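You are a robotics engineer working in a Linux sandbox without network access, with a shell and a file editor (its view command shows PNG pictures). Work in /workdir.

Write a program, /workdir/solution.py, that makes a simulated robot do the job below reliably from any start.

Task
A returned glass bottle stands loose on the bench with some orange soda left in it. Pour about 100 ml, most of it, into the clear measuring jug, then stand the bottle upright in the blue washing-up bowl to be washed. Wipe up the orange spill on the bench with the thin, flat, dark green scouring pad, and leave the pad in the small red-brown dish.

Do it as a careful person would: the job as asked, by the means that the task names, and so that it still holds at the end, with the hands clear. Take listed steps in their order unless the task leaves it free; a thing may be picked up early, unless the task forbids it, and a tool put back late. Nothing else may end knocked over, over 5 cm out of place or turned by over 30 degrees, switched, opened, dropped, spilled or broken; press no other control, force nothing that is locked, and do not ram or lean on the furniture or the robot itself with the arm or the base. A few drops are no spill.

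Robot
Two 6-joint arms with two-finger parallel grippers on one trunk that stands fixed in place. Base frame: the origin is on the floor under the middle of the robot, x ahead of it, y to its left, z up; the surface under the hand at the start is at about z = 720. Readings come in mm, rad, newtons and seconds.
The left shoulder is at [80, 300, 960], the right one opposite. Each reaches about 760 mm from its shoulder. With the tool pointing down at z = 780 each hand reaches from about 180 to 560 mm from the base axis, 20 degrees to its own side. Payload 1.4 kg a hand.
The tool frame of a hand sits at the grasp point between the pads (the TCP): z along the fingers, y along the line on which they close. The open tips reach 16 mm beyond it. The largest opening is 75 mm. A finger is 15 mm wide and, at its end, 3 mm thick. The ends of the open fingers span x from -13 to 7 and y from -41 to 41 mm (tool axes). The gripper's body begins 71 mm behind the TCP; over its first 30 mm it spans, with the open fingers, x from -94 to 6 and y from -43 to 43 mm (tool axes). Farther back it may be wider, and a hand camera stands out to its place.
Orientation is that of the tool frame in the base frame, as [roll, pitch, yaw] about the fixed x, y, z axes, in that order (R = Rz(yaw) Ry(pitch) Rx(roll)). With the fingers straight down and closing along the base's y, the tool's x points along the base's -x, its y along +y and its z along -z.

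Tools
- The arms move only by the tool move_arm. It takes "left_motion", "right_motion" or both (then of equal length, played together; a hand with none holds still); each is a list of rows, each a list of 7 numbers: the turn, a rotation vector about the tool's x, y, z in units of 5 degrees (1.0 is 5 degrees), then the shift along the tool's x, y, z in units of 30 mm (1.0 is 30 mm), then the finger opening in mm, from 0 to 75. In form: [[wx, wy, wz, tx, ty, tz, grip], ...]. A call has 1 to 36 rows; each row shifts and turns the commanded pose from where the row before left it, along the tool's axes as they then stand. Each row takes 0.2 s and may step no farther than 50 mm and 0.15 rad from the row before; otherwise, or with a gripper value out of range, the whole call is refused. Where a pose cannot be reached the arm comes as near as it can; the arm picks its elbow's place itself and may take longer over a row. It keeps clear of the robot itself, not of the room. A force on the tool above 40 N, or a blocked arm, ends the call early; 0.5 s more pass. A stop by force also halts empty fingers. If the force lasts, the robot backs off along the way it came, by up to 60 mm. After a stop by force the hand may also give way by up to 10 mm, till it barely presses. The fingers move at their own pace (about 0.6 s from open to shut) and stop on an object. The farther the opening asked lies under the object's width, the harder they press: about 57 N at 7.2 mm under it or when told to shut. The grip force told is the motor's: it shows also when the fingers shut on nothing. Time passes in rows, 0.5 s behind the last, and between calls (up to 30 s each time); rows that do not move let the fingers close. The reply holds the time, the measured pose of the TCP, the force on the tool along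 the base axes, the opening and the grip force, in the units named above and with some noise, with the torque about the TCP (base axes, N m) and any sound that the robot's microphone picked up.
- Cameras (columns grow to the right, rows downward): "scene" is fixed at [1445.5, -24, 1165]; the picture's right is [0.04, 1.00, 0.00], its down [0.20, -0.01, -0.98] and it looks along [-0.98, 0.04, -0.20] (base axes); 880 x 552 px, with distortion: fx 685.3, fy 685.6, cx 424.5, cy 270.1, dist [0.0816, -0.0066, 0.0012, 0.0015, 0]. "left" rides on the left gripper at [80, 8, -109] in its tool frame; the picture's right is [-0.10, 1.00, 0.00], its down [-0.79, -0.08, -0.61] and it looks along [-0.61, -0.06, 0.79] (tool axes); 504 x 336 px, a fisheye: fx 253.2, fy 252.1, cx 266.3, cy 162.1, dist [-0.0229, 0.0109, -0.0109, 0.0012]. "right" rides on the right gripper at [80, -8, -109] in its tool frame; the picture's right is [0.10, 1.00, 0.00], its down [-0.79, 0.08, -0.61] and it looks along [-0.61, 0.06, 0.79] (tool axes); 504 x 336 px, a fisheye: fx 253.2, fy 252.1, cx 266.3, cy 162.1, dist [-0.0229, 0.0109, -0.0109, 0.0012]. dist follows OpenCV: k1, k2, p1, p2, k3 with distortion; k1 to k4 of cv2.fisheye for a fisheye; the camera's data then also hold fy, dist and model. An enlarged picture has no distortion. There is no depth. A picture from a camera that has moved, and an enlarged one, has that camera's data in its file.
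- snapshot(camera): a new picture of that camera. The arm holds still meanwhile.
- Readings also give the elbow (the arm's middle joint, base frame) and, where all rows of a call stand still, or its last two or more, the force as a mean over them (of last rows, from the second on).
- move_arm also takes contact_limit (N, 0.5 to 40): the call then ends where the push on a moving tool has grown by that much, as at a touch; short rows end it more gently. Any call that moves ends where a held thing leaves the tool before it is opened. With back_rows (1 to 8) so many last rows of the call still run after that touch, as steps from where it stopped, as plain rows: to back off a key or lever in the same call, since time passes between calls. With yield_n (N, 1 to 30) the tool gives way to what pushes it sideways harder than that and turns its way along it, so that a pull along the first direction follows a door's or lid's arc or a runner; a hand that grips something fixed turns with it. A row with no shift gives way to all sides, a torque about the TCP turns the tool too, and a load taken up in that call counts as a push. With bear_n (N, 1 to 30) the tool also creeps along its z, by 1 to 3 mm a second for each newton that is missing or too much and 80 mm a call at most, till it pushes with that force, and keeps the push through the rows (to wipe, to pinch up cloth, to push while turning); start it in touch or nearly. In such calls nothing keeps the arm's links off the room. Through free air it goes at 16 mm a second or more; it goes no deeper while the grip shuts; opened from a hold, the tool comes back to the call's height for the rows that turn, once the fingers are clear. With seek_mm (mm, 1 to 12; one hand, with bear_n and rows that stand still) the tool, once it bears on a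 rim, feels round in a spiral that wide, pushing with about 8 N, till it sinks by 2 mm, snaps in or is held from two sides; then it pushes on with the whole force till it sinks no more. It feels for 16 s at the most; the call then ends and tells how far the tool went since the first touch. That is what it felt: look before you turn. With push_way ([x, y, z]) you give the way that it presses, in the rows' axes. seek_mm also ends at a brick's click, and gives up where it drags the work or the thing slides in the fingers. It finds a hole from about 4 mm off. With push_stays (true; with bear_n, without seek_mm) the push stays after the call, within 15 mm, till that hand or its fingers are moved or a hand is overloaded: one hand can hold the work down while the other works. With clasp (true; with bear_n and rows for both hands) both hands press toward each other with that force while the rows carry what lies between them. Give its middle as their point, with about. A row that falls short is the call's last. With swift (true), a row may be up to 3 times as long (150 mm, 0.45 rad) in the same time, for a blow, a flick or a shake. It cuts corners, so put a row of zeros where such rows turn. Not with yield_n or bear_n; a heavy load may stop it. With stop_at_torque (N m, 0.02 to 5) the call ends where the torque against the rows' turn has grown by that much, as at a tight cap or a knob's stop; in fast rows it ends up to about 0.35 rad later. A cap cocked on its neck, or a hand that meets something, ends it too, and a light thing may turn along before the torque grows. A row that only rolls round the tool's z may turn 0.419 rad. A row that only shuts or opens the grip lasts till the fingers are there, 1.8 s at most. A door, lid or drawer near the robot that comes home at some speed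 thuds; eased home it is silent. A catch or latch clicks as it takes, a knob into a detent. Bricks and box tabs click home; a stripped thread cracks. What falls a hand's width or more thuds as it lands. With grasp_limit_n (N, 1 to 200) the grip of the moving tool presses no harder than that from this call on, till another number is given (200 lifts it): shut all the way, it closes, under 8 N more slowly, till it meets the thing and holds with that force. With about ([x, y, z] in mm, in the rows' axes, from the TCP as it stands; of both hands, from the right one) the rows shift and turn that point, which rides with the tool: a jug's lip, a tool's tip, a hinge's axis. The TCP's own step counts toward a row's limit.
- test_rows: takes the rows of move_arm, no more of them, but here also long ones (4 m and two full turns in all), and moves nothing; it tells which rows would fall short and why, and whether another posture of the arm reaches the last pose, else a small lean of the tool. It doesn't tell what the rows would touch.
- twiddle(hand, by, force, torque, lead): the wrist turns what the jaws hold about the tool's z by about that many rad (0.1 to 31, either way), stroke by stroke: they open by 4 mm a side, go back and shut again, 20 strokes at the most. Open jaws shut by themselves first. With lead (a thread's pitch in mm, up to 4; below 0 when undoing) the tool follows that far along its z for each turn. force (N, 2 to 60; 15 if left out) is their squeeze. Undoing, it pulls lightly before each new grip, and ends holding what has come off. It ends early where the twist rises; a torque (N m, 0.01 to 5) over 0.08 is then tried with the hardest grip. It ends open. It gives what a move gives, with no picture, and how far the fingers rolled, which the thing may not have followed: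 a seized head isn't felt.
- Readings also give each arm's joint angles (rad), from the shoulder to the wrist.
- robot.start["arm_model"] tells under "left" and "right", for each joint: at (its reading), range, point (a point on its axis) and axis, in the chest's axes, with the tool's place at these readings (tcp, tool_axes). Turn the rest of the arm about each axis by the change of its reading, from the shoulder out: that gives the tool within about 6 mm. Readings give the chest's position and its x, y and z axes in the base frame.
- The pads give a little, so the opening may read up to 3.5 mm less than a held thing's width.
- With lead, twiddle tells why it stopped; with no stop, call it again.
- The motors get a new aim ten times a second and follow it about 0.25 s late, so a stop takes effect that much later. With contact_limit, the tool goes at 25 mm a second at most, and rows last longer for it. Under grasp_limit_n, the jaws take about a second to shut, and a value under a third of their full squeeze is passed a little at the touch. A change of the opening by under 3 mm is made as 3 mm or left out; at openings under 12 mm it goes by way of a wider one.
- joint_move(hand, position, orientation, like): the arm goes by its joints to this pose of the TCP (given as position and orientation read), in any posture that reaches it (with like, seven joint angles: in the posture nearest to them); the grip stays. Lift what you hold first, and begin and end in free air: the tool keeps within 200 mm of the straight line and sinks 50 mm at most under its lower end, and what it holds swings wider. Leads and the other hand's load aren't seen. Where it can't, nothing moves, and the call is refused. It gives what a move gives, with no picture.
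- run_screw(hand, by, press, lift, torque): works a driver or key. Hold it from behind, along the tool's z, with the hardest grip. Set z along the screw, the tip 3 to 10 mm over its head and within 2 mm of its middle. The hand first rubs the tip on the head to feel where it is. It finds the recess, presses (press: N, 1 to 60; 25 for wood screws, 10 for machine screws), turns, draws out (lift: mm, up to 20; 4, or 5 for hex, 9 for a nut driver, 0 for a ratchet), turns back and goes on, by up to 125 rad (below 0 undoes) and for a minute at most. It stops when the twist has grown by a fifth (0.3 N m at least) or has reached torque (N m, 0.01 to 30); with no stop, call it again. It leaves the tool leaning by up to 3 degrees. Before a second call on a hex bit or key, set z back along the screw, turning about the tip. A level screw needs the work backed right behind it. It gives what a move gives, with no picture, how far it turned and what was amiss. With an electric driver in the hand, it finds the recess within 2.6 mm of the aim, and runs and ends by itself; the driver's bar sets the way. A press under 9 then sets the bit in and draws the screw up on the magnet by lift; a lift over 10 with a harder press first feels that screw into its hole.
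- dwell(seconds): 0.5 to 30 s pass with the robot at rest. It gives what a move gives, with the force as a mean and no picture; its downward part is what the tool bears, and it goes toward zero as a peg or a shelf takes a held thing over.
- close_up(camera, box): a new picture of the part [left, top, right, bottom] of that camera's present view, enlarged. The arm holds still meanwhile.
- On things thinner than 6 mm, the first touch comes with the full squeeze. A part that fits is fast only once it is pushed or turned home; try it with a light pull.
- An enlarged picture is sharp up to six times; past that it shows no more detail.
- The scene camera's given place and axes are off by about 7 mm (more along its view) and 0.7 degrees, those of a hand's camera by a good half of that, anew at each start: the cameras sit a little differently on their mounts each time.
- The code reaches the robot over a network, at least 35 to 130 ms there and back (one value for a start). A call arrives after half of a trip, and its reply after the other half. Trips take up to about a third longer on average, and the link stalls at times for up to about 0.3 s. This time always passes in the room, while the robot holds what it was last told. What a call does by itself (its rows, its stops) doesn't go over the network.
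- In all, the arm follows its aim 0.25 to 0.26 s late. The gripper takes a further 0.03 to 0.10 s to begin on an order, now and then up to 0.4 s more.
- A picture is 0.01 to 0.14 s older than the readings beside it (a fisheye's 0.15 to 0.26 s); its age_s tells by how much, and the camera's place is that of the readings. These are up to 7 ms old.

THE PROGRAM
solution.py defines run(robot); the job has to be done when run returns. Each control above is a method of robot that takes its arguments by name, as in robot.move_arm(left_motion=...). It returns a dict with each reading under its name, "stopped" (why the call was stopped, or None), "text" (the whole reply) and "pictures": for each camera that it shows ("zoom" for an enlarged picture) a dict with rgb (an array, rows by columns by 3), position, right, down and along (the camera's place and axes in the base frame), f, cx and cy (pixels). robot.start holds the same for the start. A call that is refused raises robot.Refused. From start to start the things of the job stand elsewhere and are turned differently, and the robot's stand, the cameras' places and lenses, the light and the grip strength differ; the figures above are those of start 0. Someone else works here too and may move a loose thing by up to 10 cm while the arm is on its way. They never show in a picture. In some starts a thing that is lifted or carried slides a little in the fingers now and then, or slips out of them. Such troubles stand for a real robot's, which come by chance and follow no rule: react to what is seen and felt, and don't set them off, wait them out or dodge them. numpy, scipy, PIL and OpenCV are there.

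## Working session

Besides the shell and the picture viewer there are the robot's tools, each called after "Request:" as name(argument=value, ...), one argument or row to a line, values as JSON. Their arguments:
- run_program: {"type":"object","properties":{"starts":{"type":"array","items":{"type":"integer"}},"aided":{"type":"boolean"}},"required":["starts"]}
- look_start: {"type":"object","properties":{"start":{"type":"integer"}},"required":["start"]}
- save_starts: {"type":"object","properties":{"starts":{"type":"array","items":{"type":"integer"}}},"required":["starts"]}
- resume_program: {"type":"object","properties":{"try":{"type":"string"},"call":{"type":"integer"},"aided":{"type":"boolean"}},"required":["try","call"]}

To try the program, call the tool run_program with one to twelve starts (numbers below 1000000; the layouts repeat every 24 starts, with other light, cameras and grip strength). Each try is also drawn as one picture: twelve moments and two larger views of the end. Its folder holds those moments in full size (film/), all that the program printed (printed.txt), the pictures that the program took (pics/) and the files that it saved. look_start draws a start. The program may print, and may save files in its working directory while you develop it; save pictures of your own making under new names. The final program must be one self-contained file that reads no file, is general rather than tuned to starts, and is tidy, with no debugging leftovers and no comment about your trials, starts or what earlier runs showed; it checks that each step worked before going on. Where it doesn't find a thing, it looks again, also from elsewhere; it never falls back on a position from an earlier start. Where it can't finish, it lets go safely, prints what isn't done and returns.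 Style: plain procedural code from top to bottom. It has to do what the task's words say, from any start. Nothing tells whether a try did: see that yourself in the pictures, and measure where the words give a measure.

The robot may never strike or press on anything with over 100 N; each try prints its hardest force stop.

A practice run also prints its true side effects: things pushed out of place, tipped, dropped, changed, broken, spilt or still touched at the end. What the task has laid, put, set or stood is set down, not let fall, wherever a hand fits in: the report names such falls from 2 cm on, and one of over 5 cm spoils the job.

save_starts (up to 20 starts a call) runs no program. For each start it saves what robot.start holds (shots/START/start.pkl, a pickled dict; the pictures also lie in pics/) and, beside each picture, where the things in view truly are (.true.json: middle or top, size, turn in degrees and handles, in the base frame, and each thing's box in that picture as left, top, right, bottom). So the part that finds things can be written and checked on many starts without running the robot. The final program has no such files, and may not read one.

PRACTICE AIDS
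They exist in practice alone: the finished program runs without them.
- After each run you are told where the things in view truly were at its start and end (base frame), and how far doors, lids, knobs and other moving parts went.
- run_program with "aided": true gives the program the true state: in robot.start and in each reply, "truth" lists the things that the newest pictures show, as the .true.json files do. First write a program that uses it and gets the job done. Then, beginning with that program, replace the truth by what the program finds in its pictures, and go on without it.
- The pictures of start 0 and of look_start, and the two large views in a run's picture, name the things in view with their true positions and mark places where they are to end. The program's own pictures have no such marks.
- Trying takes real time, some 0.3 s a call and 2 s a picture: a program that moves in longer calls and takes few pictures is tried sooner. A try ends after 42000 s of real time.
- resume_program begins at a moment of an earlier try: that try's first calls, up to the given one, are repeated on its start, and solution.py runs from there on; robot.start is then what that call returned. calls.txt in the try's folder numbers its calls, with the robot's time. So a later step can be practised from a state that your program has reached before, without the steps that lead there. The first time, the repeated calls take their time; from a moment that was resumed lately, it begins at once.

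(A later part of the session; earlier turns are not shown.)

```bash
cd /workdir && sed -n 1,380p solution.py
```

```text
"""Pour soda into the jug, stand the bottle in the bowl, wipe up the spill and leave the pad in the dish.

The left hand works the bottle while the right camera reads the jug's level; the right hand works the pad
while the left camera checks the bench. Every picture is placed by the marks in the bench's top, which also
tells how far the soft arms are from where they are read. Lengths are in mm, forces in N.
"""
import functools

import cv2
import numpy as np
from scipy.optimize import least_squares
from scipy.spatial.distance import cdist
from scipy.spatial.transform import Rotation

UP = np.array([0.0, 0.0, 1.0])
BENCH = 720.0
WANTED_ML = 100.0

# The arms: the joints that move, their stiffness (N m / rad) and the most that friction is made up for (rad).
JOINTS = [0, 1, 3, 4, 5, 6]
STIFFNESS = np.array([80, 80, 80, 10, 10, 10.0])
TRIM_LIMIT = np.array([0.02, 0.05, 0.05, 0.07, 0.04, 0.04])
ELBOW_STRAIGHT, ELBOW_BENT = 0.3, 0.55
TRAVEL_HEIGHT = {"left": 990.0, "right": 880.0}

# The fingers' largest opening, and how far under a thing's width they have to be asked for their full squeeze.
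OPEN, FULL_SQUEEZE = 75.0, 7.5

# In the tool's axes: a point on the last joint's axis, and the corners of a finger and of the pinched pad.
WRIST_AXIS = np.array([-43.0, 0, 0])
FINGER = np.array([[-13, -3, 17], [8, -3, 17], [8, 6, 17], [12, -3, -60], [12, 27, -60], [-40, -3, -60],
                   [-40, 36, -60]])
PAD_BUNCH = np.array([(x, y, z) for x in (-30, 50) for y in (-35, 35) for z in (0, 35)])

# How far a view may be off (a turn in rad and a shift), and how well two views agree about a mark (rad).
FIRST_SPREAD = np.array([0.08, 0.08, 0.08, 10, 10, 10])
LATER_SPREAD = np.array([0.02, 0.02, 0.02, 6, 6, 6])
MATCH_NOISE = 0.004

# The bench's colour as red, green and blue; the others as ranges of hue and saturation.
BENCH_COLOUR = np.array([1.0, 0.827, 0.694])
SODA_ON_BENCH = ((9, 19), (105, 185))
SODA_IN_JUG = ((5, 22), (110, 255))
SEAL_COLOUR = ((2, 22), (90, 255))
CELL = 2.0

# The jug's inside, and how much higher than its depth the soda shows on the wall.
JUG_RADIUS, JUG_FLOOR, MENISCUS = 50.0, 5.0, 1.4

BOWL_RIM, BOWL_FLOOR = 150.0, 4.0
BOTTLE_HEIGHT, SEAL_HEIGHT, BOTTLE_WEIGHT = 228.0, 207.0, 4.4
NECK_WIDTHS, NECK_HEIGHTS = [31.5, 34, 39.5, 47, 56], [215, 200, 184, 152, 130]
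BOTTLE_SHAPE = np.array([(36 * np.cos(a), 36 * np.sin(a), z) for a in np.arange(0, 6.2, 0.4) for z in (-8, 200)])

# levels: the outline as (length, width, corner radius, height) from the foot up.
# colour, foreign: ranges of hue and saturation that speak for the thing, and against it.
# reach: the circle (x, y, radius) in which the arms can work with it.
# shown, rating: how much of the outline has to be in view, and how well it has to fit.
THINGS = {
    "bottle": dict(levels=[(58, 58, 29, 40), (58, 58, 29, 64)],
                   colour=((19, 34), (130, 255)), gaps=8,
                   reach=(450, 100, 330), shown=0.7, rating=0.1),
    "jug": dict(levels=[(94, 94, 47, 0), (122, 122, 61, 145)],
                colour=((-30, 150), (0, 50)), foreign=((4, 24), (51, 130)),
                reach=(650, 0, 230), shown=0.3, rating=0.6),
    "bowl": dict(levels=[(275, 228, 45, 0), (333, 292, 72, 138), (360, 320, 85, 138), (354, 314, 82, 150)],
                 colour=((103, 132), (45, 255)), foreign=((-30, 100), (55, 255)),
                 reach=(700, 250, 300), shown=0.5, rating=0.6),
    "pad": dict(levels=[(123, 88, 2, 0), (123, 88, 2, 5)],
                colour=((45, 84), (40, 170)), otherwise="crumpled pad",
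                reach=(500, -150, 380), shown=0.7, rating=0.6),
    "crumpled pad": dict(levels=[(95, 62, 22, 0), (85, 52, 22, 15)],
                         colour=((45, 80), (40, 170)),
                         reach=(500, -150, 300), shown=0.8, rating=0.35),
    "dish": dict(levels=[(120, 62, 28, 0), (167, 94, 40, 30)],
                 colour=((-12, 7), (65, 207)), foreign=((-30, 35), (0, 255)),
                 reach=(420, -250, 280), shown=0.55, rating=0.55),
}

# Where the hands look over the bench from, at first and for what they have missed: (azimuth, pitch, position).
SURVEY = {
    "left": [(-35, 80, (380, 280, 1000)), (-25, 62, (400, 200, 1020)), (-5, 52, (470, 260, 1030))],
    "right": [(-20, 88, (420, -190, 960)), (30, 63, (490, -200, 950)), (30, 80, (430, -200, 970))],
}
MORE_STATIONS = {
    "left": [(-40, 88, (300, 220, 1000)), (-85, 58, (450, 90, 1000)), (10, 75, (400, 320, 1010))],
    "right": [(-50, 70, (470, -150, 990)), (50, 88, (340, -200, 980)), (50, 48, (500, -130, 1000))],
}

# Where the right hand watches the jug from: (pitch, distance back, height above the bench, azimuth).
JUG_LOOKOUT = (50, 190, 180, 45)
JUG_CLOSE = (42, 170, 52, 45)

# The bottle's mouth as seen from the jug's foot when pouring begins, and how many degrees farther it may tip.
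MOUTH_OVER_JUG = np.array([4.0, 8.0, 236.0])
MOST_ROLL = 36

# What the program knows: the last reply, each hand's commands and load, the bench's map and the things' places.
state = {}


# ---------------------------------------------------------------- arm model

def require(condition, trouble):
    if not condition:
        raise RuntimeError(trouble)


def turn(vector):
    """Rotation matrix of a rotation vector."""
    return cv2.Rodrigues(np.asarray(vector, float))[0]


def turn_between(first, second):
    """Rotation vector (base axes) that takes one orientation to another."""
    return Rotation.from_matrix(second @ first.T).as_rotvec()


def heading(degrees):
    return np.array([np.cos(np.radians(degrees)), np.sin(np.radians(degrees)), 0.0])


def at_height(point, z):
    return np.array([point[0], point[1], z], float)


def apart(first, second):
    """Level distance between two places."""
    return np.hypot(first[0] - second[0], first[1] - second[1])


def pointing(azimuth, pitch):
    """Tool orientation: fingers along this azimuth, pitched down, closing level."""
    along = heading(azimuth) * np.cos(np.radians(pitch)) - UP * np.sin(np.radians(pitch))
    across = heading(azimuth + 90)
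    return np.column_stack([np.cross(across, along), across, along])


def bearing(hand, point):
    """Azimuth of a point as seen from the arm's first joint."""
    foot = state[hand]["model"]["point"][0]
    return np.degrees(np.arctan2(point[1] - foot[1], point[0] - foot[0]))


def forward(hand, q):
    """Tool orientation, position and Jacobian at these joint angles."""
    model = state[hand]["model"]
    R, shift = np.eye(3), np.zeros(3)
    axes, points = [], []
    for axis, point, angle in zip(model["axis"], model["point"], q - model["at"]):
        axes.append(R @ axis)
        points.append(R @ point + shift)
        step = turn(axis * angle)
        shift = shift + R @ (point - step @ point)
        R = R @ step
    p = R @ model["tcp"] + shift
    axes = np.array(axes)
    return R @ model["tool"], p, np.vstack([np.cross(axes, p - np.array(points)).T, axes.T])


def inverse(hand, R, p, q):
    """Joint angles near q for a pose, and by how many mm they miss it."""
    low, high = state[hand]["model"]["range"].T
    weight = np.array([1, 1, 1, 300, 300, 300.0])
    for _ in range(40):
        R_now, p_now, jacobian = forward(hand, q)
        miss = np.r_[p - p_now, turn_between(R_now, R)] * weight
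        if np.linalg.norm(miss) < 0.02:
            break
        A = jacobian * weight[:, None]
        step = np.linalg.solve(A.T @ A + 40 * np.eye(6), A.T @ miss)
        A = A * ~(((q <= low) & (step < 0)) | ((q >= high) & (step > 0)))
        step = np.linalg.solve(A.T @ A + 40 * np.eye(6), A.T @ miss)
        q = np.clip(q + step * min(1, 0.3 / (np.abs(step).max() + 1e-9)), low, high)
        if np.abs(step).max() < 1e-5:
            break
    return q, np.linalg.norm(miss)


def in_reach(hand, pose):
    q, miss = inverse(hand, *pose, state[hand]["model"]["at"])
    return miss < 2 and q[2] > ELBOW_BENT


def aim(hand, point, pitch, back, height, azimuth=None):
    """The pose that heads for a place on the bench, from so far back and so high above it."""
    azimuth = bearing(hand, point) if azimuth is None else azimuth
    return pointing(azimuth, pitch), at_height(point, BENCH + height) - back * heading(azimuth)


def first_in_reach(hand, poses):
    for pose in poses:
        if in_reach(hand, pose):
            return pose
    raise RuntimeError(f"the {hand} hand can't reach far enough")


def read_pose(hand):
    reply = state["reply"]
    R = Rotation.from_euler("xyz", reply[hand + "_orientation"]).as_matrix()
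    return R, np.array(reply[hand + "_position"], float)


def read_joints(hand):
    return np.array(state["reply"][hand + "_joint angles"])[JOINTS]


def tool_pose(hand):
    """Where the tool truly is: the reading, and the error that the hand's last picture showed."""
    R, p = read_pose(hand)
    return R @ turn(state[hand]["error"][:3]), p + state[hand]["error"][3:]


def opening(hand):
    return state["reply"][hand + "_grip_width"]


def set_up(robot):
    state.clear()
    state.update(robot=robot, reply=robot.start, map=[], places={}, poured=0.0)
    chest = np.array(robot.start["chest position"])
    for hand in ("left", "right"):
        given = robot.start["arm_model"][hand]
        model = {key: np.array(given[key], float)[JOINTS] for key in ("at", "range", "point", "axis")}
        model["axis"] /= np.linalg.norm(model["axis"], axis=1, keepdims=True)
        model["point"] += chest
        model["tcp"] = given["tcp"] + chest
        model["tool"] = Rotation.from_matrix(np.array(given["tool_axes"]).T).as_matrix()
        model["range"][2, 0] = ELBOW_STRAIGHT
        R, p = read_pose(hand)
        state[hand] = dict(model=model, sent=(R, p), goal=(R, p), grip=OPEN, force=np.zeros(3),
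                           trim=np.zeros(6), error=np.zeros(6), balance=1.0, load=None)


# ------------------------------------------------------------------- moving

def command_for(hand, R, p, force, q):
    """The pose to command so that the soft arm, under this outer force, rests at (R, p)."""
    arm = state[hand]
    q, _ = inverse(hand, R @ turn(-arm["error"][:3]), p - arm["error"][3:], q)
    sag = forward(hand, q)[2][:3].T @ force / 1000 / STIFFNESS
    R_sent, p_sent, _ = forward(hand, np.clip(q - sag + arm["trim"], *arm["model"]["range"].T))
    return R_sent, p_sent, q


def move(hand, poses, step=25.0, swing=0.1, grip=None, force=None, ramp=0, rest=0):
    """Go through the poses in straight lines.

    force is the outer force on the tool (a load's weight, the bench's push) that the arm is to
    bear; a change of it is spread over the first ramp rows, or else over the whole way.
    """
    arm = state[hand]
    arm["grip"] = arm["grip"] if grip is None else grip
    R0, p0 = arm["goal"]
    path = [(R0, p0)] * ramp
    for R1, p1 in poses:
        spin = turn_between(R0, R1)
        count = int(max(1, np.ceil(np.linalg.norm(p1 - p0) / step), np.ceil(np.linalg.norm(spin) / swing)))
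        path += [(turn(spin * k / count) @ R0, p0 + (p1 - p0) * k / count) for k in range(1, count + 1)]
        R0, p0 = R1, p1
    before = arm["force"]
    arm["force"] = before if force is None else np.asarray(force, float)
    q, rows, sent = read_joints(hand), [], []
    R0, p0 = arm["sent"]
    for k, (R, p) in enumerate(path):
        share = min(1, (k + 1) / (ramp or len(path)))
        R1, p1, q = command_for(hand, R, p, before + share * (arm["force"] - before), q)
        spin, shift = turn_between(R0, R1), p1 - p0
        count = int(max(1, np.ceil(np.linalg.norm(shift) / 45), np.ceil(np.linalg.norm(spin) / 0.14)))
        for _ in range(count):
            rows.append([*np.degrees(R0.T @ spin / count) / 5, *(R0.T @ shift / count / 30), arm["grip"]])
            R0, p0 = turn(spin / count) @ R0, p0 + shift / count
            sent.append((R0, p0))
    rows += [[0, 0, 0, 0, 0, 0, arm["grip"]]] * rest
    sent += [(R0, p0)] * rest
    arm["goal"] = path[-1] if path else arm["goal"]
    for k in range(0, len(rows), 36):
        batch = [[float(value) for value in row] for row in rows[k:k + 36]]
        reply = state["reply"] = state["robot"].move_arm(**{hand + "_motion": batch})
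        arm["sent"] = sent[k + len(batch) - 1]
        if reply["stopped"]:
            if "left the tool" in reply["stopped"]:
                arm["load"], arm["force"] = None, np.zeros(3)
            arm["goal"], arm["trim"] = tool_pose(hand), np.zeros(6)
            arm["sent"] = command_for(hand, *arm["goal"], np.minimum(arm["force"], 0), read_joints(hand))[:2]
            raise RuntimeError(f"the {hand} arm stopped: {reply['stopped']}")


def settle(hand, within=2.5):
    """Take up what the joints' friction leaves between the goal and the reading."""
    arm = state[hand]
    for _ in range(3):
        R, p = tool_pose(hand)
        R_goal, p_goal = arm["goal"]
        miss = np.r_[p_goal - p, turn_between(R, R_goal)]
        if np.linalg.norm(miss[:3]) < within and np.linalg.norm(miss[3:]) < within / 200:
            return
        q = read_joints(hand)
        R_model, p_model, _ = forward(hand, q)
        wanted, _ = inverse(hand, turn(miss[3:]) @ R_model, p_model + miss[:3], q)
        arm["trim"] = np.clip(arm["trim"] + wanted - q, -TRIM_LIMIT, TRIM_LIMIT)
        move(hand, [arm["goal"]], rest=1)


def go_to_station(hand, azimuth, pitch, place):
    move(hand, [(pointing(azimuth, pitch), np.array(place, float))], rest=2)


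def withdraw(hand, back=70):
    """Draw the hand back along its fingers, then up to the height at which it travels."""
    R, p = state[hand]["goal"]
    p = p - back * R[:, 2]
    move(hand, [(R, p), (R, at_height(p, max(p[2], TRAVEL_HEIGHT[hand])))], step=18)


# ------------------------------------------------------------------ cameras

def project(picture, points):
    """Pixels of points given in the base frame."""
    d = np.asarray(points, float) - picture["position"]
    x, y, z = d @ picture["right"], d @ picture["down"], d @ picture["along"]
    if picture.get("model") == "fisheye":
        radius = np.hypot(x, y) + 1e-9
        angle = np.arctan2(radius, z)
        scale = angle * np.polyval([*picture["dist"][::-1], 1], np.minimum(angle, 1.3) ** 2) / radius
    else:
        scale = 1 / np.maximum(z, 1e-3)
    return np.stack([picture["f"] * x * scale + picture["cx"],
                     picture.get("fy", picture["f"]) * y * scale + picture["cy"]], -1)


def rays(picture, pixels):
    """Unit directions in the base frame of these pixels."""
    pixels = np.asarray(pixels, float)
    x = (pixels[..., 0] - picture["cx"]) / picture["f"]
    y = (pixels[..., 1] - picture["cy"]) / picture.get("fy", picture["f"])
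    z = np.ones_like(x)
    if picture.get("model") == "fisheye":
        radius = angle = np.hypot(x, y) + 1e-9
        for _ in range(6):
            angle = radius / np.polyval([*picture["dist"][::-1], 1], np.minimum(angle, 1.3) ** 2)
        x, y, z = x * np.sin(angle) / radius, y * np.sin(angle) / radius, np.cos(angle)
    d = x[..., None] * picture["right"] + y[..., None] * picture["down"] + z[..., None] * picture["along"]
    return d / np.linalg.norm(d, axis=-1, keepdims=True)


def on_level(picture, pixels, z):
    """Where the rays of these pixels meet the level plane at height z."""
    d = rays(picture, pixels)
    reach = (z - picture["position"][2]) / np.minimum(d[..., 2], -1e-3)
    return picture["position"] + reach[..., None] * d


def resample(view, image, points):
    """What an image of this view shows at these points of the base frame."""
    pixels = project(view, points).astype(np.float32)
    return cv2.remap(image, pixels[..., 0], pixels[..., 1], cv2.INTER_LINEAR)


def facing(view, point, span, size=240):
    """An upright pinhole view from the same place, centred on a point and span mm wide there."""
    distance = np.linalg.norm(point - view["position"])
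    along = (point - view["position"]) / distance
    right = np.cross(along, UP) / np.hypot(along[0], along[1])
    new = dict(position=view["position"], right=right, down=np.cross(along, right), along=along,
               f=size * distance / span, cx=size / 2, cy=size / 2)
    points = view["position"] + rays(new, np.indices((size, size)).T)
    new.update(rgb=resample(view, view["rgb"], points), free=resample(view, view["free"], points))
    return new


def silhouette(view, points):
    """Mask of the convex outline of these points."""
    mask = np.zeros(view["rgb"].shape[:2], np.uint8)
    pixels = np.clip(project(view, points), -2000, 2000)
    cv2.fillConvexPoly(mask, cv2.convexHull((pixels * 16).astype(np.int32)), 1, shift=4)
    return mask > 0


def grown(mask, pixels):
```

```bash
cd /workdir && sed -n 380,760p solution.py
```

```text
def grown(mask, pixels):
    disc = cv2.getStructuringElement(cv2.MORPH_ELLIPSE, (2 * pixels + 1, 2 * pixels + 1))
    return cv2.dilate(mask.astype(np.uint8), disc) > 0


def blobs(mask, least):
    """The connected parts of a mask with at least so many pixels, the largest first."""
    _, labels, stats, _ = cv2.connectedComponentsWithStats(mask.astype(np.uint8))
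    areas = stats[:, cv2.CC_STAT_AREA]
    return [labels == k for k in 1 + np.argsort(-areas[1:]) if areas[k] >= least]


def pixels_of(mask):
    return np.argwhere(mask)[:, ::-1]


def make_view(hand, picture):
    """A hand camera's picture with its true place and with what the gripper leaves free of it."""
    R, p = read_pose(hand)
    free = np.ones(picture["rgb"].shape[:2], bool)
    if picture.get("model") == "fisheye":
        rows, columns = np.indices(free.shape)
        free = (rows < 238) & (np.hypot(columns - picture["cx"], rows - picture["cy"]) < 245)
    for side in (-1, 1):
        finger = (FINGER + [0, opening(hand) / 2, 0]) * [1, side, 1]
        free &= ~silhouette(picture, p + finger @ R.T)
    if state[hand]["load"] is not None:
        free &= ~silhouette(picture, p + state[hand]["load"] @ R.T)
    view = dict(picture, hand=hand, tool=(R, p), free=free.astype(np.float32),
                rgb=np.clip(picture["rgb"] * state[hand]["balance"], 0, 255).astype(np.uint8),
                mount=(R.T @ Rotation.from_matrix(camera_axes(picture)).as_matrix(), R.T @ (picture["position"] - p)))
    place_view(view, state[hand]["error"])
    return view


def camera_axes(view):
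    return np.column_stack([view["right"], view["down"], view["along"]])


def place_view(view, error):
    """Set a view's place for this error of the tool's reading: a turn in its own axes and a shift."""
    R = view["tool"][0] @ turn(error[:3])
    view["position"] = view["tool"][1] + error[3:] + R @ view["mount"][1]
    view["right"], view["down"], view["along"] = (R @ view["mount"][0]).T
    view["error"] = error


def colours(view):
    """Hue (red at 0, from -30 to 150), saturation and brightness."""
    hue, saturation, brightness = cv2.split(cv2.cvtColor(cv2.GaussianBlur(view["rgb"], (3, 3), 0), cv2.COLOR_RGB2HSV))
    return (hue.astype(int) + 30) % 180 - 30, saturation, brightness


def coloured(view, hues, saturations):
    hue, saturation, _ = colours(view)
    return ((hue >= hues[0]) & (hue <= hues[1]) & (saturation >= saturations[0]) & (saturation <= saturations[1])
            & (view["free"] > 0.9))


def bench_grid(low, high, cell):
    x, y = np.meshgrid(np.arange(low[0], high[0], cell), np.arange(low[1], high[1], cell), indexing="ij")
    return np.dstack([x, y, np.full_like(x, BENCH, dtype=float)])


# -------------------------------------------------------------- calibration

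def balance_for(views):
    """Gains for a camera's red, green and blue that give the middle of the bench its usual colour."""
    grid = bench_grid((420, -300), (680, 60), 4)
    shades = 1.0 + np.vstack([resample(view, view["rgb"], grid)[resample(view, view["free"], grid) > 0.9]
                              for view in views])
    gains = BENCH_COLOUR / np.median(shades / shades[:, :1], axis=0)
    return gains / gains.max()


def bench_marks(view):
    """Spots in the bench's worn top: their places, descriptors and rays in the camera's own axes."""
    grid = bench_grid((200, -520), (900, 330), 1.5)
    plain = ~grown(~coloured(view, (-30, 150), (0, 135)), 3)
    offset = grid - view["position"]
    distance = np.linalg.norm(offset, axis=2)
    usable = ((resample(view, plain.astype(np.float32), grid) > 0.9) & (-offset[..., 2] > 0.25 * distance)
              & (offset @ view["along"] > 0.4 * distance))
    grey = cv2.cvtColor(resample(view, view["rgb"], grid), cv2.COLOR_RGB2GRAY)
    sift = cv2.SIFT_create(contrastThreshold=0.008)
    spots = {spot.pt: cv2.KeyPoint(*spot.pt, spot.size, 0, spot.response, spot.octave)
             for spot in sift.detect(grey, usable.astype(np.uint8)) if spot.size > 2.5}
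    if len(spots) < 12:
        return None
    spots, looks = sift.compute(grey, list(spots.values()))
    places = grid[0, 0] + 1.5 * np.array([(spot.pt[1], spot.pt[0], 0) for spot in spots])
    return places, looks, (places - view["position"]) @ camera_axes(view)


def shared_marks(first, second):
    """The rays of both views to some spots that both show, or None."""
    if first["marks"] is None or second["marks"] is None:
        return None
    (places1, looks1, rays1), (places2, looks2, rays2) = first["marks"], second["marks"]
    unlike = cdist(looks1, looks2) + 1000 * (cdist(places1, places2) > 110)
    own, other = np.arange(len(places1)), unlike.argmin(1)
    best = np.sort(unlike, axis=1)
    sure = (unlike.argmin(0)[other] == own) & (best[:, 0] < 0.85 * best[:, 1]) & (best[:, 0] < 330)
    own, other = own[sure], other[sure]
    if len(own) < 12:
        return None
    _, agree = cv2.findHomography(places1[own, :2], places2[other, :2], cv2.RANSAC, 3.0)
    if agree is None or agree.sum() < 12:
        return None
    chosen = np.flatnonzero(agree)[::int(np.ceil(agree.sum() / 40))]
    return rays1[own[chosen]], rays2[other[chosen]]


def disagreement(first, second, rays1, rays2):
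    """By what angles the two views miss each other's spots on the bench."""
    d1, d2 = rays1 @ camera_axes(first).T, rays2 @ camera_axes(second).T
    d1 *= (BENCH - first["position"][2]) / np.minimum(d1[:, 2:], -1.0)
    d2 *= (BENCH - second["position"][2]) / np.minimum(d2[:, 2:], -1.0)
    gap = first["position"] + d1 - second["position"] - d2
    squares = [(d * d).sum(1, keepdims=True) for d in (d1, d2)]
    return np.ravel([(gap - d * (gap * d).sum(1, keepdims=True) / square) / np.sqrt(square)
                     for d, square in zip((d1, d2), squares)])


def calibrate(views, spread):
    """Place these views so that they agree about the bench's top, with each other and with the map.
    The hands take over the errors found."""
    for view in views:
        view["marks"] = bench_marks(view)
    pairs = [(view, other, shared_marks(view, other))
             for k, view in enumerate(views) for other in state["map"] + views[:k]]
    pairs = [(view, other, *shared) for view, other, shared in pairs if shared]
    expected = np.array([view["error"] for view in views])

    def misfit(x):
        for view, error in zip(views, expected + x.reshape(-1, 6) * spread):
            place_view(view, error)
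        return np.concatenate([x, *(np.arcsinh(disagreement(*pair) / MATCH_NOISE) for pair in pairs)])

    misfit(least_squares(misfit, np.zeros(expected.size), max_nfev=25).x)
    for view in views:
        state[view["hand"]]["error"] = view["error"]


# ----------------------------------------------------------- finding things

def rounded_box(length, width, radius, height):
    """Points round a level rectangle with rounded corners; a circle where the radius allows no more."""
    angles = np.radians(np.arange(5, 360, 10))
    circle = np.column_stack([np.cos(angles), np.sin(angles)])
    flat = circle * radius + np.sign(circle) * [length / 2 - radius, width / 2 - radius]
    return np.column_stack([flat, np.full(len(flat), height)])


@functools.lru_cache(maxsize=None)
def shape_of(name):
    return np.array([rounded_box(*level) for level in THINGS[name]["levels"]])


def placed(shape, pose):
    """The points of a shape that stands on the bench at pose = (x, y, yaw in degrees)."""
    return shape @ turn(UP * np.radians(pose[2])).T + at_height(pose, BENCH)


def outline(view, name, pose):
    """Mask of a thing that stands at this pose. Of the bottle it is the near side of the label."""
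    rings = placed(shape_of(name), pose)
    mask = np.any([silhouette(view, np.vstack(pair)) for pair in zip(rings, rings[1:])], axis=0)
    return mask & ~silhouette(view, rings[-1]) if name == "bottle" else mask


def evidence_for(name, view):
    """Per pixel: 1 where it has the thing's colour, -1 where it can't be the thing, else 0."""
    gaps = THINGS[name].get("gaps", 0)
    own = ~grown(~grown(coloured(view, *THINGS[name]["colour"]), gaps), gaps)
    other = coloured(view, *THINGS[name].get("foreign", ((-30, 150), (0, 255))))
    return np.where(own, 1, -other.astype(int))


def fit_outline(name, view, guess):
    """Shift and turn a thing's outline till it covers its colour best. Returns its pose and a rating."""
    shape = shape_of(name)
    middle = shape[[0, -1], 0, 2].mean()
    radius = np.linalg.norm(shape - middle * UP, axis=2).max()
    near = facing(view, at_height(guess, BENCH + middle), 3.6 * radius)
    evidence = evidence_for(name, near)
    is_round = np.ptp(shape[..., 0]) - np.ptp(shape[..., 1]) < 1
    moves = np.array([near["right"], np.cross(UP, near["right"]), UP * 60 / radius])[:2 if is_round else 3]

    def cover(pose):
        return evidence[outline(near, name, pose)].sum()

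    def climb(pose, steps):
        for step in steps:
            for _ in range(8):
                best = max([pose, *(pose + step * moves), *(pose - step * moves)], key=cover)
                if best is pose:
                    break
                pose = best
        return pose

    rough = [climb(at_height(guess, yaw), (24, 12, 6)) for yaw in range(0, 1 if is_round else 180, 45)]
    pose = climb(max(rough, key=cover), (6, 3, 1.5, 0.7))
    inside = outline(near, name, pose)
    around = grown(inside, 10) & ~grown(inside, 3)
    shown = np.abs(evidence[inside]).mean() if inside.any() else 0
    if shown < THINGS[name]["shown"] or not evidence[around].any():
        return pose, 0
    within, without = evidence[inside & (evidence != 0)], evidence[around & (evidence != 0)]
    return pose, within.mean() - (without > 0).mean()


def find(name, views, near=None):
    """The pose (x, y, yaw) of a thing on the bench, or None where no view shows it well."""
    height = BENCH + shape_of(name)[[0, -1], 0, 2].mean()
    best, best_rating = None, THINGS[name]["rating"]
    for view in views:
        patches = blobs(grown(~grown(~coloured(view, *THINGS[name]["colour"]), 1), 3), 150)[:6]
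        guesses = [on_level(view, pixels_of(patch).mean(0), height) for patch in patches]
        for guess in guesses + ([] if near is None else [near]):
            if np.linalg.norm(guess[:2] - THINGS[name]["reach"][:2]) > THINGS[name]["reach"][2]:
                continue
            pose, rating = fit_outline(name, view, guess)
            if rating > best_rating and (near is None or np.linalg.norm((pose - near)[:2]) < 160):
                best, best_rating = pose, rating
    if best is None and "otherwise" in THINGS[name]:
        return find(THINGS[name]["otherwise"], views, near)
    return best


def wet_cells(view, grid):
    """Per cell of a bench grid: 1 where the view shows soda, -1 where it shows something else, else 0."""
    free = view["free"].copy()
    for name in ("jug", "dish"):
        if state["places"].get(name) is not None:
            free[grown(outline(view, name, state["places"][name]), 3)] = 0
    top = dict(rgb=resample(view, view["rgb"], grid), free=resample(view, free, grid))
    return np.where(coloured(top, *SODA_ON_BENCH), 1, -(top["free"] > 0.9).astype(int))


def find_spill(views):
    """Points of the largest patch of bench that most of these views show wet, or None."""
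    grid = bench_grid((250, -400), (760, 200), CELL)
    cells = np.array([wet_cells(view, grid) for view in views])
    patches = blobs(grown(((cells > 0).sum(0) >= 2) & (cells.sum(0) >= 0), 2), 200)
    return grid[~grown(~patches[0], 2)] if patches else None


def soda_left(view, spill):
    """Points in and round the spill that this view shows wet, and the share of them that it shows at all."""
    grid = bench_grid(spill.min(0) - 40, spill.max(0) + 40, CELL)
    cells = wet_cells(view, grid)
    near = cdist(grid.reshape(-1, 3), spill[::5]).min(1).reshape(cells.shape) < 35
    patches = blobs((cells > 0) & near, 8)
    return grid[np.any(patches, axis=0)] if patches else np.empty((0, 3)), (cells[near] != 0).mean()


def soda_in_jug(view, jug):
    """Millilitres in the jug, by the height of the orange band on its near wall."""
    foot, row = at_height(jug, BENCH), 0.25
    offset = view["position"] - foot
    round_wall = [heading(np.degrees(np.arctan2(offset[1], offset[0])) + angle) for angle in range(-34, 35, 2)]
    wall = foot + JUG_RADIUS * np.array(round_wall) + np.arange(-8, 110, row)[:, None, None] * UP
    strip = dict(rgb=resample(view, view["rgb"], wall), free=resample(view, view["free"], wall))
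    orange = ~grown(~coloured(strip, *SODA_IN_JUG)[:100], 2)
    floors = orange.argmax(0) - 2
    columns = np.flatnonzero(orange.any(0) & (np.abs(floors - np.median(floors)) < 10))
    if len(columns) < 20:
        return 0.0
    shades = cv2.cvtColor(strip["rgb"], cv2.COLOR_RGB2LAB).astype(float)
    profile = np.median([shades[floors[k] + 3:floors[k] + 360, k] for k in columns], axis=0)

    # Upward from the floor come the band, the soda's surface and the empty wall, each of one shade.
    sums = np.cumsum(profile, axis=0)
    band, slack = np.meshgrid(np.arange(1, 110), np.arange(-14, 15))
    chord = 1.9 * JUG_RADIUS
    slope = (offset[2] - JUG_FLOOR - band * row) / (apart(offset, (0, 0)) - JUG_RADIUS + chord)
    surface = band + np.maximum(slack + (chord * slope / row).astype(int), 1)
    edges = [0 * band, band, surface, 0 * band + int(np.median(surface)) + 80]
    edges = [np.minimum(edge, len(sums) - 4 + k) for k, edge in enumerate(edges)]
    fit = sum(((sums[high] - sums[low]) ** 2).sum(-1) / (high - low) for low, high in zip(edges, edges[1:]))
    depth = (band.flat[fit.argmax()] + 3.5) * row - MENISCUS
    return np.pi * JUG_RADIUS ** 2 * max(depth, 0) / 1000


# ------------------------------------------------------------------ looking

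def snapshot(hand):
    reply = state["robot"].snapshot(camera=hand)
    return make_view(hand, reply["pictures"][hand])


def look(hand):
    """A new view, placed by the bench's marks; this also tells the hand where it truly is."""
    view = snapshot(hand)
    calibrate([view], LATER_SPREAD)
    return view


def enlarged(view, point):
    """A new, enlarged picture of the part of this view round a point."""
    column, row = np.clip(project(view, point), 60, np.array(view["free"].shape[::-1]) - 60).astype(int).tolist()
    reply = state["robot"].close_up(camera=view["hand"], box=[column - 60, row - 60, column + 60, row + 60])
    return make_view(view["hand"], reply["pictures"]["zoom"])


def survey():
    """Look over the bench with both hands, make the map that later views are placed by and find the things."""
    views = []
    for hand, stations in SURVEY.items():
        state[hand]["balance"] = 1.0
        own = [snapshot(hand)]
        withdraw(hand, back=0)
        for station in stations:
            go_to_station(hand, *station)
            own.append(snapshot(hand))
        state[hand]["balance"] = balance_for(own)
        for view in own:
            view["rgb"] = (view["rgb"] * state[hand]["balance"]).astype(np.uint8)
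        views += own
    calibrate(views, FIRST_SPREAD)
    state["map"] = views
    for name in ("bottle", "jug", "bowl", "pad", "dish"):
        state["places"][name] = find(name, views)
    state["places"]["spill"] = find_spill(views)


def place_of(name):
    """Where a thing was last seen. One that was missed is looked for from all round."""
    if state["places"][name] is not None:
        return state["places"][name]
    hand, views = hand_for(name), []
    withdraw(hand)
    for station in SURVEY[hand] + MORE_STATIONS[hand]:
        go_to_station(hand, *station)
        views.append(look(hand))
        state["places"][name] = find_spill(views) if name == "spill" else find(name, views[-1:])
        if state["places"][name] is not None:
            return state["places"][name]
    raise RuntimeError(f"the {name} is nowhere to be seen")


def hand_for(name):
    """The hand whose camera looks for a thing."""
    return "left" if name == "bottle" else "right"


def still_there(name, view, within):
    """Find a thing anew. Returns whether it is so near to where it was last seen."""
    before = state["places"][name]
    now = state["places"][name] = find(name, [view], before)
    return now is not None and apart(now, before) < within


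def close_in(name, stations):
    """Near a thing station by station, with a look at each; begin anew where it has been moved."""
    hand = hand_for(name)
    for _ in range(5):
        passed = []
        for pitch, back, height, *azimuth in stations:
            place = place_of(name)
            pose = first_in_reach(hand, [aim(hand, place, pitch + more, back, height + 3 * max(more, 0), *azimuth)
                                         for more in (0, 4, -4, 8, -8, 12, -12, 16)])
            move(hand, [pose], rest=2)
            if not still_there(name, look(hand), 20):
                move(hand, passed[::-1])
                break
            passed.append(pose)
        else:
            return place_of(name)
    raise RuntimeError(f"the {name} can't be made out from near")


# --------------------------------------------------------------- the bottle

def spot_on_bench(place):
    """Where to stand the bottle that was taken from this place: on toward the jug, which leads away from
    the bench's edge, as far as it stays clear of the jug and the spill."""
    place, jug, spill = at_height(place, BENCH), state["places"]["jug"], state["places"]["spill"]
    if jug is not None:
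        for shift in (70, 55, 40, 25):
```

```bash
cd /workdir && sed -n 760,1110p solution.py
```

```text
        for shift in (70, 55, 40, 25):
            spot = place + shift * (at_height(jug, BENCH) - place) / apart(jug, place)
            if apart(spot, jug) > 170 and (spill is None or cdist([spot], spill).min() > 50):
                return spot
    return place


def take_bottle(stations, pitch, height, widths, weight):
    """Grip the standing bottle at this height and lift it a little, inward over the bench."""
    bottle = close_in("bottle", stations)
    settle("left")
    R, p = first_in_reach("left", [aim("left", bottle, pitch + more, 0, height) for more in (0, 3, -5)])
    move("left", [(R, p)], step=12)
    settle("left")
    move("left", [], grip=0, rest=4)
    width = opening("left")
    require(widths[0] < width < widths[1], "the fingers missed the bottle")
    R_held, p_held = tool_pose("left")
    state["left"]["load"] = (placed(BOTTLE_SHAPE, at_height(p_held, 0)) - p_held) @ R_held
    state["hold"] = dict(pitch=np.degrees(np.arcsin(-R[2, 2])), height=p_held[2] - BENCH, home=p_held)

    # Asked no narrower than their full squeeze needs, the fingers can't snap shut on a sliding bottle's lip.
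    inward = (at_height(spot_on_bench(p), p[2]) - p) / 2
    move("left", [(R, p + 12 * UP), (R, p + 60 * UP + inward)], step=15,
         grip=width - FULL_SQUEEZE, force=-weight * UP, ramp=5)
    if state["reply"]["left_finger_force"] < 4:
        state["left"]["load"] = None
        raise RuntimeError("the bottle slipped out")
    state["left"]["grip"] = 0
    if opening("left") < width - 3:
        state["hold"]["height"] = np.interp(opening("left"), NECK_WIDTHS, NECK_HEIGHTS)
        stand_bottle(spot_on_bench(p), 0)
        raise RuntimeError("the bottle has slid down in the fingers")


def bottle_at(place, height, back=0, lean=0):
    """The hand's pose that holds the bottle upright with its foot so high above a place on the bench."""
    return aim("left", place, state["hold"]["pitch"] + lean, back, state["hold"]["height"] + height)


def stand_bottle(place, floor):
    """Lower the bottle till the floor bears it, let go and draw the hand back."""
    move("left", [bottle_at(place, floor + 25)], step=15)
    settle("left")
    R, p = bottle_at(place, floor)
    move("left", [(R, p - 3 * UP)], step=6)
    move("left", [], force=0.5 * UP, ramp=5, rest=2)
    reached = tool_pose("left")[1]
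    require(-20 < reached[2] - p[2] < 40 and apart(reached, p) < 30, "the bottle doesn't stand on the floor")
    move("left", [], grip=OPEN, force=np.zeros(3), ramp=1, rest=3)
    state["left"]["load"], state["places"]["bottle"] = None, at_height(reached, 0)
    move("left", [(R, p - 75 * R[:, 2])], step=12)
    state["left"]["trim"] = np.zeros(6)


def way_to_pour(jug):
    """Poses that tip the bottle to the right till its mouth is over the jug and no soda runs yet."""
    upright = pointing(0, state["hold"]["pitch"])
    tipped = turn(heading(0) * np.radians(80))
    p = at_height(jug, BENCH) + MOUTH_OVER_JUG - (BOTTLE_HEIGHT - state["hold"]["height"]) * tipped @ UP
    outward = heading(bearing("left", p))
    if not in_reach("left", (tipped @ upright, p + 35 * outward)):
        p = p - 15 * outward
    return [(turn(heading(0) * np.radians(tilt)) @ upright, p - back * heading(0) + rise * UP)
            for tilt, back, rise in ((30, 110, 80), (65, 50, 50), (76, 0, 17), (80, 0, 0))]


def rolled(pose, degrees):
    """The left hand's pose after its last joint alone has turned by so much."""
    R, p = pose
    R_read = R @ turn(-state["left"]["error"][:3])
    pivot, T = p + R_read @ WRIST_AXIS, turn(R_read[:, 2] * np.radians(degrees))
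    return T @ R, pivot + T @ (p - pivot)


def read_jug(view):
    """Millilitres in the jug, from an enlarged picture of the part of this view that shows its foot."""
    jug = place_of("jug")
    return soda_in_jug(enlarged(view, at_height(jug, BENCH + 15)), jug)


def pour_by_level(start, view):
    """Tip the bottle degree by degree till the jug holds about half of the amount. Then top it up in small
    doses, each judged when the soda has come to rest, for it stands higher while it moves.
    Returns what the jug holds."""
    roll, levels = 0, [read_jug(view)] * 3
    while np.median(levels[-3:]) < 0.45 * WANTED_ML and roll < MOST_ROLL:
        roll += 1
        move("left", [rolled(start, roll)], rest=1)
        levels.append(read_jug(view))
    roll, levels = roll - 2, []
    while True:
        move("left", [rolled(start, roll - 11)], rest=28)
        levels.append(read_jug(view))
        missing, gained = WANTED_ML - levels[-1], np.ptp(levels[-2:])
        if missing < 5 or len(levels) > 20:
            return levels[-1]
        roll = min(roll + max(min(missing, 14) - 0.6 * gained, 0) / 10, MOST_ROLL)
        move("left", [rolled(start, roll)], swing=0.05, rest=10)


def pour_soda():
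    place_of("jug")
    go_to_station("right", *SURVEY["right"][-1])
    take_bottle([(56, 140, 285), (38, 80, 135)], pitch=22, height=92, widths=(50, 63), weight=BOTTLE_WEIGHT + 1)
    spot = spot_on_bench(state["hold"]["home"])
    move("left", [bottle_at(spot, 100), bottle_at(spot, 190, lean=8)], step=15)
    for _ in range(4):
        way = way_to_pour(close_in("jug", [JUG_LOOKOUT]))
        move("left", way, step=15, swing=0.06)
        settle("left")
        if still_there("jug", look("right"), 15):
            move("right", [aim("right", place_of("jug"), *JUG_CLOSE)], step=18)
            settle("right")
            view = look("right")
            if still_there("jug", view, 15):
                break
        move("left", way[2::-1], step=15, swing=0.06)
        withdraw("right", back=20)
    else:
        raise RuntimeError("the jug doesn't stay in its place")
    state["poured"] = pour_by_level(way[-1], view)
    move("left", way[2::-1], step=15, swing=0.06, force=-BOTTLE_WEIGHT * UP, ramp=3)
    withdraw("right", back=20)
    go_to_station("right", *SURVEY["right"][-1])
    spot = spot_on_bench(state["hold"]["home"])
    move("left", [bottle_at(spot, 190, lean=8), bottle_at(spot, 100)], step=15, swing=0.06)
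    stand_bottle(spot, 0)
    withdraw("left", back=0)
    print(f"The jug holds {state['poured']:.0f} ml.")
    require(state["poured"] > WANTED_ML - 20, "too little soda came out")


def spot_in_bowl():
    """A place on the bowl's floor that is near enough for the left arm and clear of the wall."""
    bowl = place_of("bowl")
    return at_height(bowl, 0) - 90 * heading(bearing("left", bowl))


def put_bottle_in_bowl():
    place_of("bowl")
    go_to_station("right", *SURVEY["right"][-1])
    take_bottle([(56, 140, 285), (50, 130, 215)], pitch=31, height=188, widths=(28, 46), weight=BOTTLE_WEIGHT)
    home, clear = state["hold"]["home"], BOWL_RIM + 35
    move("left", [first_in_reach("left", [bottle_at(home, clear, back) for back in (0, 30, 60, 90)])], step=15)
    for _ in range(4):
        move("left", [bottle_at(spot_in_bowl(), clear, back=160)], step=12, swing=0.04)
        settle("left", within=6)
        go_to_station("right", *MORE_STATIONS["right"][-1])
        if not still_there("bowl", look("right"), 25):
            continue
        move("left", [bottle_at(spot_in_bowl(), clear, back=55, lean=-3)], step=12, rest=1)
        if still_there("bowl", look("right"), 15):
            break
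    else:
        raise RuntimeError("the bowl doesn't stay in its place")
    move("left", [bottle_at(spot_in_bowl(), 80, back=15)], step=12)
    stand_bottle(spot_in_bowl(), BOWL_FLOOR)
    withdraw("left", back=50)


def check_bottle_upright():
    """The orange seal in the bottle's neck has to show straight over the place where it was set down."""
    seal = at_height(place_of("bottle"), BENCH + BOWL_FLOOR + SEAL_HEIGHT)
    for back, height in ((200, 320), (240, 300), (170, 340)):
        move("left", [aim("left", seal, 55, back, height)], rest=2)
        orange = coloured(facing(enlarged(look("left"), seal), seal, 60), *SEAL_COLOUR)
        if orange.mean() > 0.012:
            return
    raise RuntimeError("the bottle doesn't stand upright in the bowl")


# ------------------------------------------------------------------ the pad

def check_pad_held():
    if opening("right") < 1.5:
        state["right"]["load"] = None
        raise RuntimeError("the fingers don't hold the pad")


def take_pad():
    """Press the open fingers on the pad and pinch it up."""
    if state["right"]["load"] is not None:
        return
    pad = close_in("pad", [(56, 70, 130), (48, 35, 60)])
    move("right", [aim("right", pad, 48, 12, 35)])
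    settle("right")
    move("right", [aim("right", pad, 48, 10, 20)], step=6, rest=2)
    move("right", [], force=6 * UP, ramp=4, rest=2)
    move("right", [], grip=0, rest=3)
    state["right"]["load"], state["hold"] = PAD_BUNCH, dict(home=pad, turn=pad[2] - bearing("right", pad))
    move("right", [aim("right", pad, 48, 30, 70)], step=10, force=np.zeros(3), ramp=3, rest=1)
    check_pad_held()


def watch(place):
    """Bring the left hand to where it overlooks the bench from this place on to the right."""
    spot = at_height(place, 0) + [-20, 190, 0]
    move("left", [aim("left", spot, 58, 0, 210, azimuth=-80)], rest=2)
    return look("left")


def wipe_over(wet):
    """Press the pad on the middle of these wet points and rub round their outline in widening loops."""
    middle, dish = wet.mean(0), place_of("dish")
    azimuth = bearing("right", middle)
    directions = np.array([heading(angle) for angle in range(0, 360, 30)])
    extent = np.maximum(((wet - middle) @ directions.T).max(0), 20)
    rim = placed(shape_of("dish")[-1], dish)[:, :2]
    path = []
    for share in (0.5, 0.9, 0.9, 0.5):
        for direction, reach in zip(directions, extent):
            while reach > 5 and cdist([(middle + share * reach * direction)[:2]], rim).min() < 35:
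                reach -= 4
            path.append(aim("right", middle + share * reach * direction, 53, 0, 20, azimuth))
    move("right", [aim("right", middle, 53, 0, 60)], step=18)
    settle("right")
    move("right", [aim("right", middle, 53, 0, 20)], step=6)
    move("right", [], force=4 * UP, ramp=3, rest=4)
    move("right", [*path, aim("right", middle, 53, 0, 20)], step=12)
    move("right", [aim("right", middle, 53, 0, 85)], step=10, force=np.zeros(3), ramp=2)
    check_pad_held()


def wipe_spill():
    spill = place_of("spill")
    view = watch(spill.mean(0))
    wet, _ = soda_left(view, spill)
    place_of("dish")
    take_pad()
    wet = np.vstack([wet, spill])
    for _ in range(4):
        wipe_over(wet)
        move("right", [aim("right", spill.mean(0) - [0, 110, 0], 53, 0, 85)], step=18, rest=1)
        wet, shown = soda_left(look("left"), spill)
        if len(wet) * CELL ** 2 < 60 and shown > 0.6:
            return
        wet = wet if len(wet) else spill
    raise RuntimeError("some soda is left on the bench")


def azimuth_for_dish(dish):
    """The heading that lays the pad best along the dish. The wrist never swings out to the right,
    where the crate stands."""
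    wanted = dish[2] - state["hold"]["turn"]
    headings = sorted(bearing("right", dish) - np.arange(0, 106, 5), key=lambda a: abs(np.sin(np.radians(a - wanted))))
    for azimuth in headings:
        if all(in_reach("right", aim("right", dish, 65, 0, height, azimuth)) for height in (25, 150)):
            return azimuth
    raise RuntimeError("the right hand can't reach the dish")


def pad_in_dish(view, dish):
    """Whether the dish's outline shows dish and pad, and little of the pad lies outside it."""
    near = facing(view, at_height(dish, BENCH + 15), 300)
    green, red = (coloured(near, *THINGS[name]["colour"]) for name in ("pad", "dish"))
    inside = outline(near, "dish", dish)
    return ((green | red)[inside].mean() > 0.6 and green[inside].mean() > 0.12
            and green[grown(inside, 6)].sum() > 0.75 * green[grown(inside, 40)].sum())


def put_pad_in_dish():
    take_pad()
    for _ in range(4):
        dish = place_of("dish")
        R, p = aim("right", dish, 65, 25, 130, azimuth_for_dish(dish))
        aside = R[:, 1] * np.sign(R[:, 1] @ heading(105))
        move("right", [(R, p + 110 * aside)], step=18, rest=2)
        if still_there("dish", look("right"), 25):
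            break
    else:
        raise RuntimeError("the dish doesn't stay in its place")
    check_pad_held()
    dish = place_of("dish")
    azimuth = azimuth_for_dish(dish)
    move("right", [aim("right", dish, 65, 0, height, azimuth) for height in (100, 70)], step=18)
    settle("right")
    move("right", [aim("right", dish, 65, 0, 25, azimuth)], step=6)
    move("right", [], force=1.5 * UP, ramp=2, rest=2)
    move("right", [], grip=45, rest=3)
    state["right"]["load"], state["places"]["pad"] = None, dish
    move("right", [aim("right", dish, 65, 0, 70, azimuth)], step=8, force=np.zeros(3), ramp=2)
    move("right", [aim("right", dish, 65, 50, 150, azimuth)], grip=OPEN, rest=2)
    if not pad_in_dish(look("right"), dish):
        state["places"]["dish"] = None
        raise RuntimeError("the pad doesn't lie in the dish")
    go_to_station("right", *SURVEY["right"][-1])


# ------------------------------------------------------------------ the job

def recover():
    """After a trouble: stand a held bottle back on the bench, open the empty hands and take both clear."""
    if state["left"]["load"] is not None:
        spot = spot_on_bench(state["hold"]["home"])
        R, p = bottle_at(spot, BOWL_RIM + 45)
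        move("left", [(R, at_height(state["left"]["goal"][1], p[2])), (R, p)], step=12, swing=0.05)
        stand_bottle(spot, 0)
    for hand in ("left", "right"):
        arm = state[hand]
        move(hand, [], grip=OPEN if arm["load"] is None else None, force=np.zeros(3), ramp=1, rest=3)
        withdraw(hand)
        arm["sent"], arm["goal"], arm["trim"] = read_pose(hand), tool_pose(hand), np.zeros(6)


def lay_pad_down():
    if state["right"]["load"] is not None:
        move("right", [aim("right", state["hold"]["home"], 48, 10, height) for height in (90, 22)], step=12)
        move("right", [], grip=OPEN, rest=3)
        state["right"]["load"] = None
        withdraw("right")


def went_well(step):
    try:
        step()
    except (RuntimeError, state["robot"].Refused) as trouble:
        print(f"Trouble in {step.__name__}: {trouble}.")
        return False
    return True


def persist(step):
    """Try a step till it has gone well, getting clear after each trouble."""
    for _ in range(7):
        if went_well(step):
            return True
        if not (went_well(recover) or went_well(recover)):
            break
    return False


def run(robot):
    set_up(robot)
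    undone = {survey: "look over the bench",
              pour_soda: "pour about 100 ml into the jug",
              put_bottle_in_bowl: "put the bottle in the bowl",
              check_bottle_upright: "have the bottle stand upright there",
              wipe_spill: "wipe up the spill",
              put_pad_in_dish: "leave the pad in the dish"}
    for step in list(undone):
        if not persist(step):
            break
        del undone[step]
    if state["right"]["load"] is not None and went_well(put_pad_in_dish):
        del undone[put_pad_in_dish]
    went_well(lay_pad_down)
    if state["poured"] > WANTED_ML + 20:
        undone[pour_soda] = "pour no more than about 100 ml"
    print("Not done: " + "; ".join(undone.values()) + "." if undone else "The job is done.")
```

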